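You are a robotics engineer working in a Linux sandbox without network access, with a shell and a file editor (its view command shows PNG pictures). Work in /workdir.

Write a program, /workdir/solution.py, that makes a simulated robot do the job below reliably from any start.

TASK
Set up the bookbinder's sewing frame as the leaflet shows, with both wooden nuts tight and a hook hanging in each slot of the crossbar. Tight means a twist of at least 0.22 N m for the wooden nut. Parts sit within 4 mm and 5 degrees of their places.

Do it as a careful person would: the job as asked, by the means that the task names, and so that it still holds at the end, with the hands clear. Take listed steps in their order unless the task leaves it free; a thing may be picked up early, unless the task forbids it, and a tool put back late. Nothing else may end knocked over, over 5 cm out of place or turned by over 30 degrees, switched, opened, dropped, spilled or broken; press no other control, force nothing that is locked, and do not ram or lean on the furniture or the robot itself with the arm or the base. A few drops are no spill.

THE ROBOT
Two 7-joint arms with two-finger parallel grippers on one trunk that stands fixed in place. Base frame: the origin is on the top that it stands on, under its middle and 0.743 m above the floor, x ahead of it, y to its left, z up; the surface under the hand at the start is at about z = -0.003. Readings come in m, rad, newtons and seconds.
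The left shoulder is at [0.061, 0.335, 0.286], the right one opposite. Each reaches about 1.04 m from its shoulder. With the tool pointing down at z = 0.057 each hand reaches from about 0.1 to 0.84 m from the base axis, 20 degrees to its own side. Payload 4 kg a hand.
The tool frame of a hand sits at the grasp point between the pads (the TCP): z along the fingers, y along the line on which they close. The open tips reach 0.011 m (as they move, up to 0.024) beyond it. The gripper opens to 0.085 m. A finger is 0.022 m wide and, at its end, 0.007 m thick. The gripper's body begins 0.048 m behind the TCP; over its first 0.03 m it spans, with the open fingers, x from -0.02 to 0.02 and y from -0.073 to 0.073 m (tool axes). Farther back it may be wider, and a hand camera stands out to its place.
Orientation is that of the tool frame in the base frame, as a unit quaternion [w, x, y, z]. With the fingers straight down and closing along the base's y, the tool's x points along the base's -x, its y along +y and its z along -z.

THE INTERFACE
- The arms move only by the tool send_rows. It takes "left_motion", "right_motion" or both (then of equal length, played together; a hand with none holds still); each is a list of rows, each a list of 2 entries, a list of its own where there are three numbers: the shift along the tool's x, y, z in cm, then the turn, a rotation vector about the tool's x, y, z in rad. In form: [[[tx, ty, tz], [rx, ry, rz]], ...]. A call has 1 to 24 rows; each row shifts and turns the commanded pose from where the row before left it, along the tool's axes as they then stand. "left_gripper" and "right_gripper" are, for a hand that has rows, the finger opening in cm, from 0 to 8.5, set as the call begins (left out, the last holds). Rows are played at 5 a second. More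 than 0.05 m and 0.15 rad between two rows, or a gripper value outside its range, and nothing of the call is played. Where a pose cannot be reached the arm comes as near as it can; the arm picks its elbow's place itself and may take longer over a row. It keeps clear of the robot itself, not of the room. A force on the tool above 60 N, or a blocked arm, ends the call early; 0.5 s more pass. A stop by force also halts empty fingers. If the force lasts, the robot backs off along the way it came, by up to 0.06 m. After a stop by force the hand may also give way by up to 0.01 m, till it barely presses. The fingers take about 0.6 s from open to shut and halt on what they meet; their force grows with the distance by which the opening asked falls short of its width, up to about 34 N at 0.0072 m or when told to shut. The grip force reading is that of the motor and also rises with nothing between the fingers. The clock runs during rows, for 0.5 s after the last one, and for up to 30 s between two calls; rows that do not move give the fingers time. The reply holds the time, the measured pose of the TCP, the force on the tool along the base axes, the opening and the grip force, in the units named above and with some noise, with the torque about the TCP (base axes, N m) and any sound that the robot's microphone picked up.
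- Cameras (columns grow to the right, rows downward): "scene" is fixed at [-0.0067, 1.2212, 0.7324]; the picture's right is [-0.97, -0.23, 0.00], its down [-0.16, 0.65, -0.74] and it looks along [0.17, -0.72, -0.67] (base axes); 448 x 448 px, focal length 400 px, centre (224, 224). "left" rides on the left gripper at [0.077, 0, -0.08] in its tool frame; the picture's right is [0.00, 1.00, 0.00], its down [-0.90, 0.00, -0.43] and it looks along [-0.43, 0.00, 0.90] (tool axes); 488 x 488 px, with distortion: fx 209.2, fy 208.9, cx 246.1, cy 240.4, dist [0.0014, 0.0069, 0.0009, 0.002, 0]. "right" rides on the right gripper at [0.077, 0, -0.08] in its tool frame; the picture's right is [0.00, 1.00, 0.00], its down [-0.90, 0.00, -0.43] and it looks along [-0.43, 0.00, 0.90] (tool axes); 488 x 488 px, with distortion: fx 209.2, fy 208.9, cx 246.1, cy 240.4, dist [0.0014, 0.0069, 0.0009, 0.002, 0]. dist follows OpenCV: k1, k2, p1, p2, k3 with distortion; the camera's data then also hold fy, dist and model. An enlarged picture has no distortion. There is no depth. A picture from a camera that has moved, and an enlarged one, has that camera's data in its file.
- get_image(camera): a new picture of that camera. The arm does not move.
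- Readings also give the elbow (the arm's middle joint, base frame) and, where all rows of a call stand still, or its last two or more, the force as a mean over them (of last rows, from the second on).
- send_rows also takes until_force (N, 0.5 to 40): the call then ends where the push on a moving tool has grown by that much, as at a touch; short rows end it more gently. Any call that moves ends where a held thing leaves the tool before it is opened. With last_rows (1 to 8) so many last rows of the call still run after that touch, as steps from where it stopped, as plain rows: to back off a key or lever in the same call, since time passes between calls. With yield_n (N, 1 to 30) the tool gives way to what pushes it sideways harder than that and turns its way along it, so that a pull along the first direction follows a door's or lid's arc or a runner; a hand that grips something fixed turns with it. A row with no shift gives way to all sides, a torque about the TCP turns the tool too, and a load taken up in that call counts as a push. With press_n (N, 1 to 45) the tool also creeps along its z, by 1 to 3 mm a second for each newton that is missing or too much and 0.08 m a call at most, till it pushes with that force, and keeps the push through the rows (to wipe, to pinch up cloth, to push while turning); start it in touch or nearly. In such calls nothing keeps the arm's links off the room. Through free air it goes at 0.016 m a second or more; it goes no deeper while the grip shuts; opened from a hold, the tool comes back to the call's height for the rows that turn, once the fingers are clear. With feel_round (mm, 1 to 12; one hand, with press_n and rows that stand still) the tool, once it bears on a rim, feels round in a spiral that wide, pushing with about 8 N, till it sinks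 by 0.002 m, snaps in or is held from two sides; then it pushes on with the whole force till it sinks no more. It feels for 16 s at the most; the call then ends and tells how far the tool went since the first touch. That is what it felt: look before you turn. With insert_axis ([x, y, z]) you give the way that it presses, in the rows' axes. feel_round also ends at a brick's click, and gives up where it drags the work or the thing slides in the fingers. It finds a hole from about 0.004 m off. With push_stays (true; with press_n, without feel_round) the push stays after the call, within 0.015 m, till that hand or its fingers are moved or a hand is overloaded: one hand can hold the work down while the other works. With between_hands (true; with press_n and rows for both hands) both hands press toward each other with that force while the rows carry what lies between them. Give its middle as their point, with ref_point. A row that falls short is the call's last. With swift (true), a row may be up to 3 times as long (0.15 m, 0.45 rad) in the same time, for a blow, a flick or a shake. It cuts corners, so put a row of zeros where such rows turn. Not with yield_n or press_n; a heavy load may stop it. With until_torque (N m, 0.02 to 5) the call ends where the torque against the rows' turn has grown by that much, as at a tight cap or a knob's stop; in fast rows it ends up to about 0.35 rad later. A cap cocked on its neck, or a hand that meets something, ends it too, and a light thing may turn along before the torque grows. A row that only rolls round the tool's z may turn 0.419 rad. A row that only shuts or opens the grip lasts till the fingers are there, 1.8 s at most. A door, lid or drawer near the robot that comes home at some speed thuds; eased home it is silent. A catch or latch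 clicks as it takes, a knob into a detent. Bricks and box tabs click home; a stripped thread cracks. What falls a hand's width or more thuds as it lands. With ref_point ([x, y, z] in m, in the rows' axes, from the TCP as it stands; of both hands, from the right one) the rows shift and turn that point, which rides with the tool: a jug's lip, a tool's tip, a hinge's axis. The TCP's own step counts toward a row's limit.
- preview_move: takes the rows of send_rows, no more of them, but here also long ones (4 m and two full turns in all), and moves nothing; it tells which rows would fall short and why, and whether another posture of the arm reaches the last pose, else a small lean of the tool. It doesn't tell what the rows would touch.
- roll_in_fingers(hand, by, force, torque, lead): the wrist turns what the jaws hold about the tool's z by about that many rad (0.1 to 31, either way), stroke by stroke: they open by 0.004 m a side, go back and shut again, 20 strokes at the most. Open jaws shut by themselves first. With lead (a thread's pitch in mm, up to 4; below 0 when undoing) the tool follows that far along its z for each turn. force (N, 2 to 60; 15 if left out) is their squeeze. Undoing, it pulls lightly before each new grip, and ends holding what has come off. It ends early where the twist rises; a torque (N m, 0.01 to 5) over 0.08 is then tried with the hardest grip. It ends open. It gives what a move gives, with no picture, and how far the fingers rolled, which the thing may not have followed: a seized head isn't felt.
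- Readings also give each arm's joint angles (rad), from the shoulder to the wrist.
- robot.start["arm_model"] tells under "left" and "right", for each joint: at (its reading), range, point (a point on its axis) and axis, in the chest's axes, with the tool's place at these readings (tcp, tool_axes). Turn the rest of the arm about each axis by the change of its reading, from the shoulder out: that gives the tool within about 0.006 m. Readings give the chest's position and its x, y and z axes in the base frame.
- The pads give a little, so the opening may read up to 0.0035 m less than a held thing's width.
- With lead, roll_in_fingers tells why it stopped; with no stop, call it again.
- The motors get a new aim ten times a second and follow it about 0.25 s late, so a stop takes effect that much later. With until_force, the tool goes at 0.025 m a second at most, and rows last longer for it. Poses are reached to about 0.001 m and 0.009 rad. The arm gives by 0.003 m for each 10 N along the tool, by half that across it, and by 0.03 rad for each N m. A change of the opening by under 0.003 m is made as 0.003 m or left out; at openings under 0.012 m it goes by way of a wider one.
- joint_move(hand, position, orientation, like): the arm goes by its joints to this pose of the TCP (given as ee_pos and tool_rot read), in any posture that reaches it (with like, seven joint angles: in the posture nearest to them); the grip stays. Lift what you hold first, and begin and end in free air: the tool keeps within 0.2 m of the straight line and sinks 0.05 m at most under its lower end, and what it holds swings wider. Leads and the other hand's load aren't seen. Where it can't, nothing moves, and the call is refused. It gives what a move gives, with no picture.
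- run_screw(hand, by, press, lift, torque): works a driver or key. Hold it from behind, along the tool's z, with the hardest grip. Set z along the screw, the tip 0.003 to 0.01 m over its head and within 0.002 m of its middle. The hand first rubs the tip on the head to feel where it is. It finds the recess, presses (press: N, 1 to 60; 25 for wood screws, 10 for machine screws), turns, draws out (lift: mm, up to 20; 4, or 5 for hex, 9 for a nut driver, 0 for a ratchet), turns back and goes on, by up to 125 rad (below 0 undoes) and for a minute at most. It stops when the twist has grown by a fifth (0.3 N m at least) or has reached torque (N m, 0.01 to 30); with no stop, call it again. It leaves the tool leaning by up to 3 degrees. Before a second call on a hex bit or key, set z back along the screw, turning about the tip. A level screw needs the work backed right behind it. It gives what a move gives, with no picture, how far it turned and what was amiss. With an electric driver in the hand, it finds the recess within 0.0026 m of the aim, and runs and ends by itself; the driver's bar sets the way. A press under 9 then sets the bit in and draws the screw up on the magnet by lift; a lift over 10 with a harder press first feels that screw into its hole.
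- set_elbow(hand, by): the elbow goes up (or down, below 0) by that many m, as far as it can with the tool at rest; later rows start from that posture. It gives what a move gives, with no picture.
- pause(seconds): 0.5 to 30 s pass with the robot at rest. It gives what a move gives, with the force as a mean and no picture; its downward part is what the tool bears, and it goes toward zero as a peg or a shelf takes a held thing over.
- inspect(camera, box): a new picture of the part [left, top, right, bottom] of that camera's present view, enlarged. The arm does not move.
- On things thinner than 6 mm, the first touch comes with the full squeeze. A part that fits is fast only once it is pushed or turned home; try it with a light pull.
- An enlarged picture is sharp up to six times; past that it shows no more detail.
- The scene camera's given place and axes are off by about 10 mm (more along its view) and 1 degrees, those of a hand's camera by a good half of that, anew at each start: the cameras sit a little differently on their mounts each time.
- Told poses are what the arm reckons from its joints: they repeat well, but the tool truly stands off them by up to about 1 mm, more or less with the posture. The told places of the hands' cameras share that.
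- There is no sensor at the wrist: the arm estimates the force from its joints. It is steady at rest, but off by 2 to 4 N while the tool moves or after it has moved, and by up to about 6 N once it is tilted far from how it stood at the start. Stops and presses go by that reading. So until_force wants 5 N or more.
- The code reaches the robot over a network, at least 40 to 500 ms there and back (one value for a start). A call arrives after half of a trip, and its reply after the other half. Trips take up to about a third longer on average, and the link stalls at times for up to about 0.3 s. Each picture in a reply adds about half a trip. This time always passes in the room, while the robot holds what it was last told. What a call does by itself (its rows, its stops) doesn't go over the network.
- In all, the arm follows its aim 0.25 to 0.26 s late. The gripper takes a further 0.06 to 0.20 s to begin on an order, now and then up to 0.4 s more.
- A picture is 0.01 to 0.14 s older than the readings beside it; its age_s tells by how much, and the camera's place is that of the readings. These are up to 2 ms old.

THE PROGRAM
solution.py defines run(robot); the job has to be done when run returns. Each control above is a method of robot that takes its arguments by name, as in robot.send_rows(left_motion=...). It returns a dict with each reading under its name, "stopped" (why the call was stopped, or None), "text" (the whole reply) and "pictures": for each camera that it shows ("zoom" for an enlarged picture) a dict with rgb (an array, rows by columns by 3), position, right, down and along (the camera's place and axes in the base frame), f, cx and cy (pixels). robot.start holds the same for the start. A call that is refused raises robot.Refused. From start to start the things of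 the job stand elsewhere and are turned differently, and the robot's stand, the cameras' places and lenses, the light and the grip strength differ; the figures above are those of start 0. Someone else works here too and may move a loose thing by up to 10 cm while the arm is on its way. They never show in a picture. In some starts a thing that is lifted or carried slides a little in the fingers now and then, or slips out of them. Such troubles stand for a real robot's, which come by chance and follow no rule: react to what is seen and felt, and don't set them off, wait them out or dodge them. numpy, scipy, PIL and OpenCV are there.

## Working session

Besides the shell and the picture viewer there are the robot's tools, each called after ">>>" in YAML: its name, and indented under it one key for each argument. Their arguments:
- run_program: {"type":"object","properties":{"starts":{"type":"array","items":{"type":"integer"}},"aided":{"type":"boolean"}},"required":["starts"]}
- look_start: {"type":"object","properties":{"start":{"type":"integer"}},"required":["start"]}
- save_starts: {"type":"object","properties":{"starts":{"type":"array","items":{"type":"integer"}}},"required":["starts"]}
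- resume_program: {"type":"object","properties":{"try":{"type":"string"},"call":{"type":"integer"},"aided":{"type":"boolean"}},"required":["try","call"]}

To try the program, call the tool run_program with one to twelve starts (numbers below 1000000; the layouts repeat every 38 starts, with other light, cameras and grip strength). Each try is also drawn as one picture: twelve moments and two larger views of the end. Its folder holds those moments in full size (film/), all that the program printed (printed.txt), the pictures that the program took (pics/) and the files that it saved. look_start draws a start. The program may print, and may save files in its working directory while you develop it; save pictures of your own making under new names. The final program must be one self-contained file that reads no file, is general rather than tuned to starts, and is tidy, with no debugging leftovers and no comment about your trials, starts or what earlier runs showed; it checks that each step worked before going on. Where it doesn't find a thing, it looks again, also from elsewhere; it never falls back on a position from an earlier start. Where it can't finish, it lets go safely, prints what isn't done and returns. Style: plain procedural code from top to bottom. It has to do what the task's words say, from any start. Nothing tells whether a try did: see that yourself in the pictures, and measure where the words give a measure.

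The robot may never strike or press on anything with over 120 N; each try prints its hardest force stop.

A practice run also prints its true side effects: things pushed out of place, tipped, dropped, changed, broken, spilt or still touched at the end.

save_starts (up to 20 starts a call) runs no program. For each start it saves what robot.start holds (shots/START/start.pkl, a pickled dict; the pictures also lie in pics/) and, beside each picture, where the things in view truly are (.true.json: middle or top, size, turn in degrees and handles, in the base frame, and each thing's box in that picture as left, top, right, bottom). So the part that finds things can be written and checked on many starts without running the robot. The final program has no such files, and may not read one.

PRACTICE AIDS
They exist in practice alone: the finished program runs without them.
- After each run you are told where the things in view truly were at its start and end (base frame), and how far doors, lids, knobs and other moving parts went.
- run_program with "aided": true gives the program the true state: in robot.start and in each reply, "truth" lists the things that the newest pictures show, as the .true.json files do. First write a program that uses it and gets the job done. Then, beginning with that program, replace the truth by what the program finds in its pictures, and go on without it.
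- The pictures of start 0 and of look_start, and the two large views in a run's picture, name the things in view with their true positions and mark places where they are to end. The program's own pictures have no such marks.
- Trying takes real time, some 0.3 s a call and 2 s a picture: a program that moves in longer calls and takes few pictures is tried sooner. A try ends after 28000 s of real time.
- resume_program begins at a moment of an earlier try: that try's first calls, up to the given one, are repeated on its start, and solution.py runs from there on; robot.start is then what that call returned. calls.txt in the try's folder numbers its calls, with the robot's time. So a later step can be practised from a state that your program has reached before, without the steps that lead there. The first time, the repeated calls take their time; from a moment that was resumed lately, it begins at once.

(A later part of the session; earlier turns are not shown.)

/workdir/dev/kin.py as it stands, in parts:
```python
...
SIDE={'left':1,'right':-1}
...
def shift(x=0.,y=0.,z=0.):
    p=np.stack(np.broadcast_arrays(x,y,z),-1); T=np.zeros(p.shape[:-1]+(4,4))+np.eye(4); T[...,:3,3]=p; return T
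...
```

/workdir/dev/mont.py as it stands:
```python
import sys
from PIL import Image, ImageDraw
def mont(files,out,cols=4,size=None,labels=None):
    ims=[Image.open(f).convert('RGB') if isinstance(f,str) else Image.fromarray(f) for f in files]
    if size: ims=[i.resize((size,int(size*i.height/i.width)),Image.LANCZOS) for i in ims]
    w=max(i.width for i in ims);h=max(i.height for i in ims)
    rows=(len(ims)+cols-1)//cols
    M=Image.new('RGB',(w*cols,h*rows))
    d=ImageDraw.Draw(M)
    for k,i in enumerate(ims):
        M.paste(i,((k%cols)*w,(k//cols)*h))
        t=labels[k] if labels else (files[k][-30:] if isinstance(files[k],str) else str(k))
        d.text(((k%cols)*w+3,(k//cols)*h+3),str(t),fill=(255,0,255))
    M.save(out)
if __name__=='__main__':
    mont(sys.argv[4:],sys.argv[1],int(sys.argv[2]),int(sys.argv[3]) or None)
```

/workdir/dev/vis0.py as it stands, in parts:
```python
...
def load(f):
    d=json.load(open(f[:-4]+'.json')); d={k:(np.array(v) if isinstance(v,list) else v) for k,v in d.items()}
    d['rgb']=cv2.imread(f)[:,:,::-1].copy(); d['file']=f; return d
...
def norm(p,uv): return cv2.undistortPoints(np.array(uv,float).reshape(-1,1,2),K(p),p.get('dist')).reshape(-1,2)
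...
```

```bash
cd /workdir; cat > dev/cal.py <<'E'
import sys,pickle,time,cv2; sys.path.insert(0,'/workdir/dev')
from kin import *
from scipy.optimize import least_squares
np.set_printoptions(precision=2,suppress=True,linewidth=200)
def prep(p):
    T=np.eye(4); R=np.c_[p['right'],p['down'],p['along']]; T[:3,:3]=Rotation.from_matrix(R).as_matrix(); T[:3,3]=p['position']; p['told']=T; p['T']=T
    g=np.log(p['rgb'].astype(np.float32).mean(2)+12); p['g']=g
    return p
def mount(x): 
    T=shift(*x[3:6]); T[:3,:3]=Rotation.from_rotvec(x[:3]).as_matrix(); return T
def project(p,X):
    v=(X-p['T'][:3,3])@p['T'][:3,:3]; z=np.maximum(v[...,2],1e-3); x=v[...,0]/z; y=v[...,1]/z
    k1,k2,p1,p2,k3=p.get('dist',[0]*5); r=np.minimum(x*x+y*y,4); g=1+k1*r+k2*r*r+k3*r**3
    return np.stack([(x*g+2*p1*x*y+p2*(r+2*x*x))*p['f']+p['cx']-.5,(y*g+p1*(r+2*y*y)+2*p2*x*y)*p.get('fy',p['f'])+p['cy']-.5],-1).astype(np.float32)
MASK=np.ones((488,488),np.uint8); cv2.fillPoly(MASK,[np.array([[0,350],[80,335],[130,282],[182,282],[182,330],[165,420],[325,420],[310,330],[310,282],[360,282],[410,335],[488,350],[488,488],[0,488]])],0)
def ortho(p,c,step=.002,half=.6,z=0):
    a=np.arange(-half,half,step); X=np.stack(np.broadcast_arrays(c[0]+a[None],c[1]+a[:,None],z),-1); uv=project(p,X)
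    g=cv2.remap(p['g'],uv,None,cv2.INTER_CUBIC,borderMode=cv2.BORDER_REPLICATE); m=cv2.remap(MASK,uv,None,cv2.INTER_NEAREST)
    return g,m,X
def norm8(g):
    g=cv2.GaussianBlur(g,(0,0),.8)-cv2.GaussianBlur(g,(0,0),6); return np.clip(128+g*300,0,255).astype(np.uint8)
def ray(p,X): d=(X-p['told'][:3,3])@p['told'][:3,:3]; return d/np.linalg.norm(d,axis=1)[:,None]
def matches(ps,method):
    c=np.mean([p['told'][:2,3] for p in ps],0); O=[ortho(p,c,half=.7) for p in ps]; I=[norm8(o[0]) for o in O]; M=[]
    K=[cv2.erode(o[1],np.ones((15,15))) for o in O]
    w=lambda uv: np.c_[c-.7+uv*.002,0*uv[:,0]]
    if method=='sift':
        F=[cv2.SIFT_create(1200,contrastThreshold=.02,enable_precise_upscale=True).detectAndCompute(i,k) for i,k in zip(I,K)]
    for i in range(len(ps)):
        for j in range(i):
            if not .03<np.linalg.norm(ps[i]['told'][:3,3]-ps[j]['told'][:3,3])<.3: continue
            if method=='sift':
                m=[(F[i][0][x.queryIdx].pt,F[j][0][x.trainIdx].pt) for x,y in cv2.BFMatcher().knnMatch(F[i][1],F[j][1],k=2) if x.distance<.75*y.distance]
                a,b=np.array(m).reshape(-1,2,2).transpose(1,0,2); k=np.linalg.norm(a-b,axis=1)<40
            else:
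                a=cv2.goodFeaturesToTrack(I[i],300,.01,8,mask=K[i]&K[j],blockSize=7)
                if a is None: continue
                b,s,_=cv2.calcOpticalFlowPyrLK(I[i],I[j],a,None,winSize=(13,13),maxLevel=2); a2,s2,_=cv2.calcOpticalFlowPyrLK(I[j],I[i],b,None,winSize=(13,13),maxLevel=2)
                a,b=a[:,0],b[:,0]; k=(np.linalg.norm(a2[:,0]-a,axis=1)<.3)&(s[:,0]>0)&(np.linalg.norm(a-b,axis=1)<15)
            if k.sum()>5: M.append((i,j,ray(ps[i],w(a[k])),ray(ps[j],w(b[k]))))
    return M
def solve(ps,M,sub,sig=(.012,.012,.012,.005,.005,.005)):
    M=[m for m in M if m[0] in sub and m[1] in sub]
    A=np.concatenate([[ps[m[0]]['told']]*len(m[2]) for m in M]);B=np.concatenate([[ps[m[1]]['told']]*len(m[2]) for m in M]);a=np.concatenate([m[2] for m in M]);b=np.concatenate([m[3] for m in M])
    def tri(x):
        D=mount(x); c1=A[:,:3]@D[:,3]; c2=B[:,:3]@D[:,3]; d1=np.einsum('nij,nj->ni',A[:,:3,:3],a@D[:3,:3].T); d2=np.einsum('nij,nj->ni',B[:,:3,:3],b@D[:3,:3].T)
        e=c2-c1; n=np.cross(d1,d2); nn=(n*n).sum(1); t1=(np.cross(e,d2)*n).sum(1)/nn
        e/=np.linalg.norm(e,axis=1)[:,None]
        return (n*e).sum(1)/np.hypot(np.linalg.norm(np.cross(e,d1),axis=1),np.linalg.norm(np.cross(e,d2),axis=1)),c1+d1*t1[:,None]
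    x=np.zeros(6)
    for s in (.005,.001): x=least_squares(lambda x:np.r_[tri(x)[0]/s,x/sig*.5],x,loss='cauchy',x_scale=.01).x
    r,X=tri(x); z=X[abs(r)<.002,2]; h,e=np.histogram(z,np.arange(-.03,.02,.002)); z0=e[h.argmax()]+.001; z0=np.median(z[abs(z-z0)<.005])
    return x,len(r),np.median(abs(r))*1000,z0
CAM=np.eye(4); CAM[:3,:3]=np.array([[0,1,0],[-.9018,0,-.4322],[-.4322,0,.9018]]).T; CAM[:3,3]=[.077,0,-.08]
def tool(x): return np.r_[CAM[:3,:3]@x[:3],CAM[:3,:3]@x[3:]]*1000
if __name__=='__main__':
  for st in (0,7,13):
    log,truth=pickle.load(open(f'/workdir/runs/013_start{st}/survey.pkl','rb'))
    for h in SIDE:
        ps=[prep(p) for p in log if p['hand']==h][1:14]; print(st,h,'table',[t['foot_top_z'][0] for t in truth if t['name']=='crossbar'])
        for method in ('sift','lk'):
            t=time.time(); M=matches(ps,method); t=time.time()-t
            for name,sub in (('all',range(13)),('roll',range(2,7)),('roll+sweep',[1,2,3,4,5,6,10]),('roll+tilt',range(2,10))):
                x,n,r,z=solve(ps,M,sub); print('  %5s %-10s'%(method,name),tool(x),n,'%.2f'%r,'z %.1f'%(z*1000),'%.1fs'%t)
E
python dev/cal.py
```

```text
0 left table [-0.003]
   sift all        [1.02 6.8  7.85 5.43 0.61 1.28] 5148 0.71 z 17.6 1.8s
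   sift roll       [ 1.12  7.29 -1.23 32.03  0.05 15.54] 1029 0.69 z -22.9 1.8s
   sift roll+sweep [ 1.26  6.97  7.98  5.44  0.74 43.13] 1920 0.69 z -12.4 1.8s
   sift roll+tilt  [0.98 7.19 7.44 5.39 0.57 1.09] 3020 0.70 z 17.9 1.8s
     lk all        [1.01 6.26 8.15 5.59 0.55 1.44] 2880 0.51 z 0.5 0.6s
     lk roll       [  0.91   6.69 -10.44  22.2   -1.16  11.52] 432 0.49 z -18.0 0.6s
     lk roll+sweep [ 0.96  6.53  7.52  5.55  0.49 44.69] 922 0.50 z -13.4 0.6s
     lk roll+tilt  [0.96 6.65 7.8  5.28 0.49 1.58] 1386 0.45 z 1.1 0.6s
0 right table [-0.003]
   sift all        [ 1.24  6.26  1.92  3.92 -0.59  2.01] 3934 0.82 z 13.7 1.7s
   sift roll       [ 1.16  7.31 23.26 44.31  1.56 14.5 ] 758 0.84 z -22.8 1.7s
   sift roll+sweep [ 1.09  6.22  4.39  3.93 -0.52 10.06] 1526 0.81 z 5.6 1.7s
   sift roll+tilt  [ 1.07  6.71  0.01  3.31 -0.82  2.58] 2270 0.82 z 16.5 1.7s
     lk all        [ 1.16  6.95  2.3   3.53 -0.64  2.22] 3361 0.62 z 14.9 0.7s
     lk roll       [ 0.05  7.51 48.   45.41  3.85 19.18] 546 0.59 z nan 0.7s
     lk roll+sweep [ 0.85  6.91  4.46  3.52 -0.59  7.85] 1135 0.58 z 9.4 0.7s
     lk roll+tilt  [ 0.77  6.96  0.03  3.34 -0.97  2.51] 1722 0.61 z 15.7 0.7s
7 left table [-0.003]
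   sift all        [ 7.24 -3.59 -3.02  5.35  9.39 -8.51] 6208 0.84 z -0.2 1.6s
   sift roll       [   7.4    -2.8     2.39  354.71   53.31 -661.38] 1249 0.87 z nan 1.6s
   sift roll+sweep [ 7.33 -3.48 -3.47  5.28  9.4   8.63] 2360 0.93 z 16.7 1.6s
   sift roll+tilt  [ 7.26 -3.61 -2.14  5.27  9.45 -8.33] 3562 0.85 z 17.6 1.6s
     lk all        [ 7.18 -3.45 -3.24  5.26  9.38 -8.52] 2644 0.66 z 18.6 0.6s
     lk roll       [   7.65   -2.92   -8.95  262.73   38.64 -547.66] 463 0.61 z nan 0.6s
     lk roll+sweep [ 7.15 -3.59 -4.71  5.38  9.2  -8.74] 967 0.66 z 18.5 0.6s
     lk roll+tilt  [ 7.15 -3.64 -1.93  5.11  9.39 -8.03] 1337 0.69 z 10.9 0.6s
7 right table [-0.003]
   sift all        [ -7.09  -5.41 -10.18  10.28  -1.75 -14.86] 4109 0.88 z 17.1 1.6s
   sift roll       [-7.36 -5.1  11.69 -0.19  0.04  0.85] 822 0.88 z 7.5 1.6s
   sift roll+sweep [ -7.31  -5.65 -10.66  10.33  -1.85 -11.4 ] 1549 0.88 z 13.6 1.6s
   sift roll+tilt  [ -7.21  -4.92  -9.8   10.09  -1.77 -14.81] 2417 0.84 z 17.1 1.6s
     lk all        [ -7.38  -5.9  -10.98  10.46  -1.94 -14.64] 2969 0.58 z 15.7 0.6s
     lk roll       [-7.02 -5.51 14.67  5.34  0.39  3.74] 558 0.58 z 17.8 0.6s
     lk roll+sweep [ -7.23  -5.6  -12.92  10.25  -2.05   3.23] 1114 0.55 z 3.3 0.6s
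     lk roll+tilt  [ -7.11  -5.66 -10.04  10.01  -1.75 -14.39] 1481 0.55 z 18.1 0.6s
13 left table [-0.005]
   sift all        [ 4.36 -5.5   1.93 -9.09  0.83  7.23] 5455 0.66 z 13.5 1.7s
   sift roll       [  4.26  -5.55   2.47  11.48   1.18 -32.14] 1137 0.66 z -15.0 1.7s
   sift roll+sweep [ 4.06 -5.5   3.01 -9.09  0.75 -3.66] 2200 0.61 z 9.4 1.7s
   sift roll+tilt  [ 4.2  -5.27  0.59 -8.83  0.65  6.59] 3123 0.66 z 11.9 1.7s
     lk all        [ 4.37 -5.29  1.82 -9.14  0.8   7.12] 4858 0.46 z 13.2 0.7s
     lk roll       [ 4.54 -4.75 17.59  2.52  2.35 -3.76] 1072 0.44 z -24.1 0.7s
     lk roll+sweep [ 4.31 -4.95  2.37 -9.39  0.81  8.24] 1918 0.43 z -2.9 0.7s
     lk roll+tilt  [ 4.26 -5.18  0.87 -8.82  0.69  6.56] 2862 0.45 z 11.0 0.7s
13 right table [-0.005]
   sift all        [ -1.76   2.26  -1.39  -0.48  -0.61 -10.21] 4555 0.81 z 15.5 1.7s
   sift roll       [ -2.02   2.02  -3.74  25.89  -1.26 -67.  ] 916 0.79 z -11.0 1.7s
   sift roll+sweep [ -2.18   2.17  -1.43  -0.4   -0.85 -33.65] 1734 0.77 z 19.6 1.7s
   sift roll+tilt  [ -1.8    2.28  -1.99  -0.1   -0.69 -10.89] 2636 0.80 z 17.6 1.7s
     lk all        [ -1.69   2.1   -0.96  -0.32  -0.56 -10.52] 3254 0.56 z -0.9 0.6s
     lk roll       [ -1.7    1.98 -18.73 -12.17  -1.68 -16.27] 642 0.51 z -15.5 0.6s
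     lk roll+sweep [ -1.86   2.12  -0.56  -0.36  -0.6  -48.88] 1262 0.52 z -0.3 0.6s
     lk roll+tilt  [ -1.73   2.1   -1.74  -0.11  -0.66 -10.95] 1685 0.52 z 16.3 0.6s
numpy/_core/fromnumeric.py:3860: RuntimeWarning: Mean of empty slice.
  return _methods._mean(a, axis=axis, dtype=dtype,
numpy/_core/_methods.py:144: RuntimeWarning: invalid value encountered in scalar divide
  ret = ret.dtype.type(ret / rcount)
```

```bash
cd /workdir; cat > dev/stereo.py <<'E'
from cal import *
from mont import mont
def loadcal(st,run='013'):
    import os
    f=f'/workdir/runs/{run}_start{st}/cal.pkl'
    log,truth=pickle.load(open(f'/workdir/runs/{run}_start{st}/survey.pkl','rb'))
    X=pickle.load(open(f,'rb')) if os.path.exists(f) else {}
    out={}
    for h in SIDE:
        if st==2 and h=='right': continue
        ps=[prep(p) for p in log if p['hand']==h]
        if h not in X: X[h]=solve(ps[1:14],matches(ps[1:14],'sift'),range(13))[0]
        for p in ps: p['T']=p['told']@mount(X[h])
        out[h]=ps
    pickle.dump(X,open(f,'wb'))
    return out,truth
def stereo(a,b,f=200,n=300,dbg=None):
    c=a['T'][:3,3]; e=b['T'][:3,3]-c; base=np.linalg.norm(e); e=e/base
    z=np.array([0,0,-1.])+e*e[2]; z/=np.linalg.norm(z); R=np.c_[e,np.cross(z,e),z]
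    u=np.arange(-n,n)/f; D=np.stack(np.broadcast_arrays(u[None],u[:,None],1.),-1)@R.T
    I=[];K=[]
    for p in (a,b):
        uv=project(p,p['T'][:3,3]+D); g=cv2.remap(p['g'],uv,None,cv2.INTER_LINEAR,borderMode=cv2.BORDER_REPLICATE); K.append(cv2.remap(MASK,uv,None,cv2.INTER_NEAREST))
        g=cv2.GaussianBlur(g,(0,0),.7); I.append(np.clip(128+400*(g-cv2.GaussianBlur(g,(0,0),4))*K[-1],0,255).astype(np.uint8))
    nd=int(f*base/.15/16+1)*16
    pad=lambda i: cv2.copyMakeBorder(i,0,0,nd,0,cv2.BORDER_CONSTANT,value=128)
    d=cv2.StereoSGBM_create(0,nd,7,P1=400,P2=2500,disp12MaxDiff=1,uniquenessRatio=15,speckleWindowSize=150,speckleRange=1).compute(pad(I[0]),pad(I[1]))[:,nd:]/16
    yy,xx=np.mgrid[:2*n,:2*n].astype(np.float32); uv=np.dstack([xx-d,yy]).astype(np.float32)
    A=I[0]-np.float32(128); B=cv2.remap(I[1],uv,None,cv2.INTER_LINEAR)-np.float32(128); bl=lambda x:cv2.blur(x,(9,9))
    ncc=bl(A*B)/np.sqrt(bl(A*A)*bl(B*B)+1)
    ok=(d>3)&(cv2.erode(K[0],np.ones((9,9)))>0)&(cv2.remap(cv2.erode(K[1],np.ones((9,9))),uv,None,cv2.INTER_NEAREST)>0)&(ncc>.6)
    X=c+D*(f*base/np.maximum(d,1))[...,None]
    if dbg is not None:
        v=cv2.applyColorMap(np.clip((X[...,2]+.05)*255/.35,0,255).astype(np.uint8),cv2.COLORMAP_TURBO)[...,::-1]*ok[...,None]; dbg+=[np.dstack([I[0]]*3),v.astype(np.uint8)]
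    return X[ok]
def top(X,step=.004):
    H=np.full((int(2.2/step),int(1.6/step)),-1.,np.float32); i=((X[:,1]+1)/step).astype(int); j=((X[:,0]+.4)/step).astype(int); k=(i>=0)&(j>=0)&(i<H.shape[0])&(j<H.shape[1])
    np.maximum.at(H,(i[k],j[k]),X[k,2]); v=cv2.applyColorMap(np.clip((H+.05)*255/.35,0,255).astype(np.uint8),cv2.COLORMAP_TURBO)[...,::-1]*(H>-.95)[...,None]
    return np.ascontiguousarray(v[::-1].astype(np.uint8))
if __name__=='__main__':
    P,truth=loadcal(2); ps=P['left']; dbg=[]
    t=time.time()
    for i,j in ((2,3),(3,11),(5,6)): stereo(ps[i],ps[j],dbg=dbg)
    print(time.time()-t)
    mont(dbg,'/tmp/a.png',6,330)
    ims=[]
    for st in (2,0,7,13):
        P,truth=loadcal(st); C=[]
        for ps in P.values():
            for i,j in ((0,1),(1,2),(2,3),(3,11),(11,12),(12,13),(13,14),(4,3),(3,5),(5,6),(6,7)):
                X=stereo(ps[i],ps[j]); C.append(np.unique(np.round(X/.01).astype(int),axis=0))
        V,n=np.unique(np.concatenate(C),axis=0,return_counts=True)
        ims.append(cv2.resize(top(V[n>=2]*.01+.005,.01),None,fx=3,fy=3,interpolation=0))
    mont(ims,'/tmp/b.png',4)
E
cd dev; python stereo.py; python mont.py /tmp/c.png 1 1920 /tmp/b.png /tmp/a.png
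```

```text
0.45448756217956543
```

View /tmp/c.png

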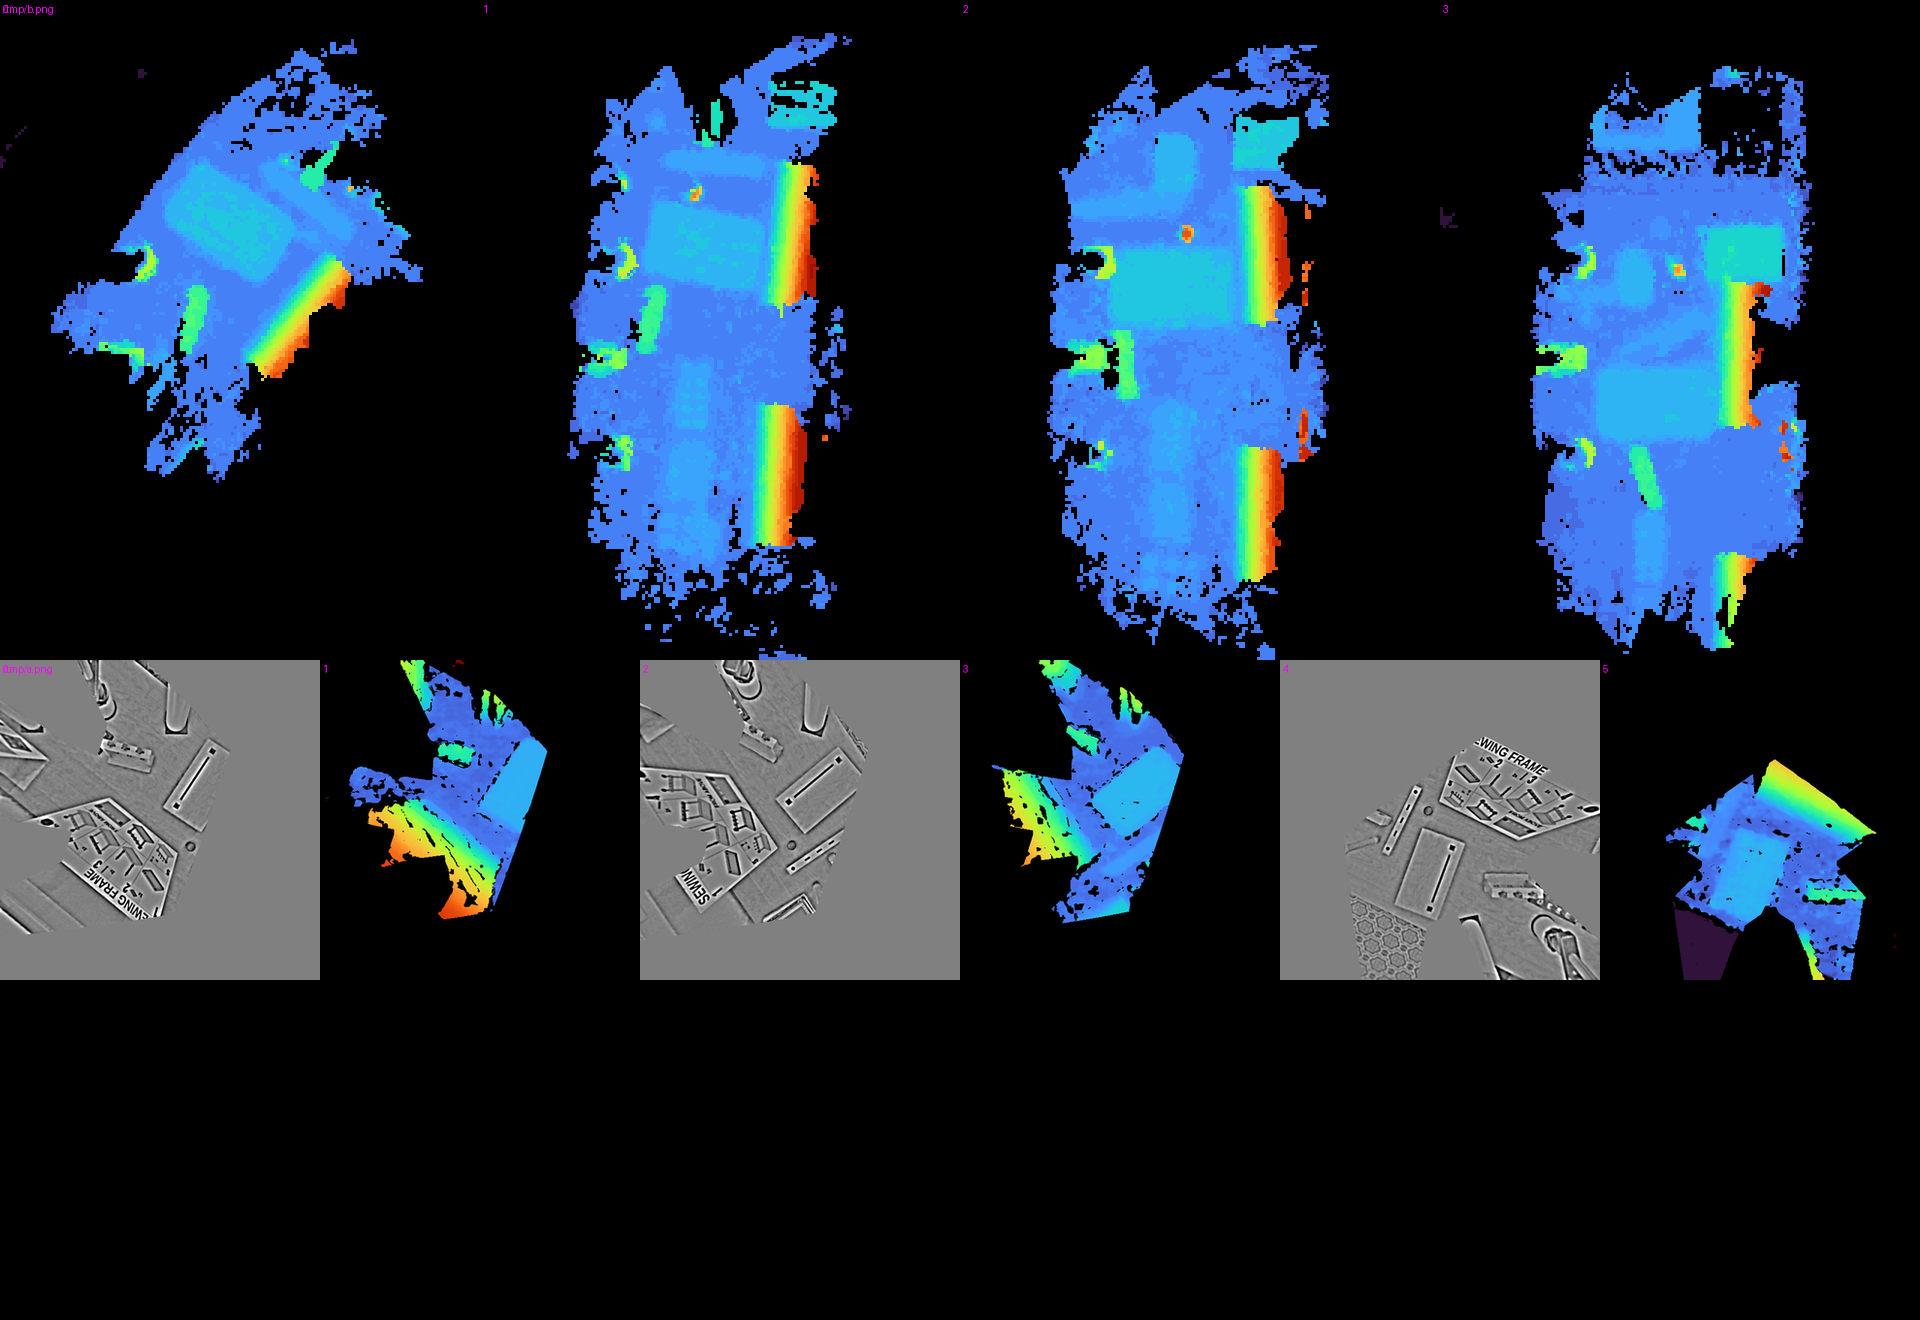

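```bash
cd /workdir/dev; python - <<'E'
from stereo import *
P,truth=loadcal(13); ims=[]
def crop(p,X,r=60):
    u=project(p,np.array(X)); return cv2.resize(cv2.getRectSubPix(p['rgb'],(2*r,2*r),tuple(map(float,u))),(480,480),interpolation=cv2.INTER_CUBIC)
for k in (0,2,9): ims.append(crop(P['left'][k],[.086,.213,0]))
ims.append(crop(P['left'][0],[0,0,.05],90))
mont(ims,'/tmp/a.png',4)
C=[]
for ps in P.values():
    for i,j in ((0,1),(1,2),(2,3),(3,11)): C.append(stereo(ps[i],ps[j]))
C=np.concatenate(C); C=C[(abs(C[:,1])<.1)&(C[:,0]<.12)&(C[:,2]>.02)]
for z in np.arange(.02,.3,.02):
    k=C[(C[:,2]>z)&(C[:,2]<z+.02)]
    if len(k)>10: print(round(z,2),len(k),np.percentile(k[:,0],[5,50,95])*100,np.percentile(k[:,1],[5,95])*100)
print([t for t in truth if t['name']=='frame upright'])
E
```

```text
0.02 592 [-3.01  2.19  4.94] [-4.97  5.32]
0.04 4224 [-2.69  1.73  5.29] [-5.06  4.73]
0.06 604 [-3.38 -0.21  7.21] [-4.5   3.16]
0.08 2490 [-7.82 -2.27  7.78] [-4.07  3.96]
0.1 3242 [-7.26  2.56  7.18] [-2.74  3.11]
0.12 781 [-4.54 -0.61  1.2 ] [-2.03  9.07]
0.14 252 [-1.86 -0.18  1.41] [-9.77  3.17]
0.2 32 [1.49 2.32 6.71] [4.15 5.08]
0.24 103 [5.5  6.12 7.48] [-9.95 -8.57]
[{'name': 'frame upright', 'centre': [0.086, 0.213, 0.011], 'size': [0.033, 0.033, 0.208], 'yaw': 90.0, 'tilt': 90, 'foot_top_z': [-0.01, 0.032]}, {'name': 'frame upright', 'centre': [0.389, 0.294, 0.099], 'size': [0.033, 0.033, 0.208], 'yaw': -166.0, 'tilt': 0, 'foot_top_z': [-0.005, 0.203]}]
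```

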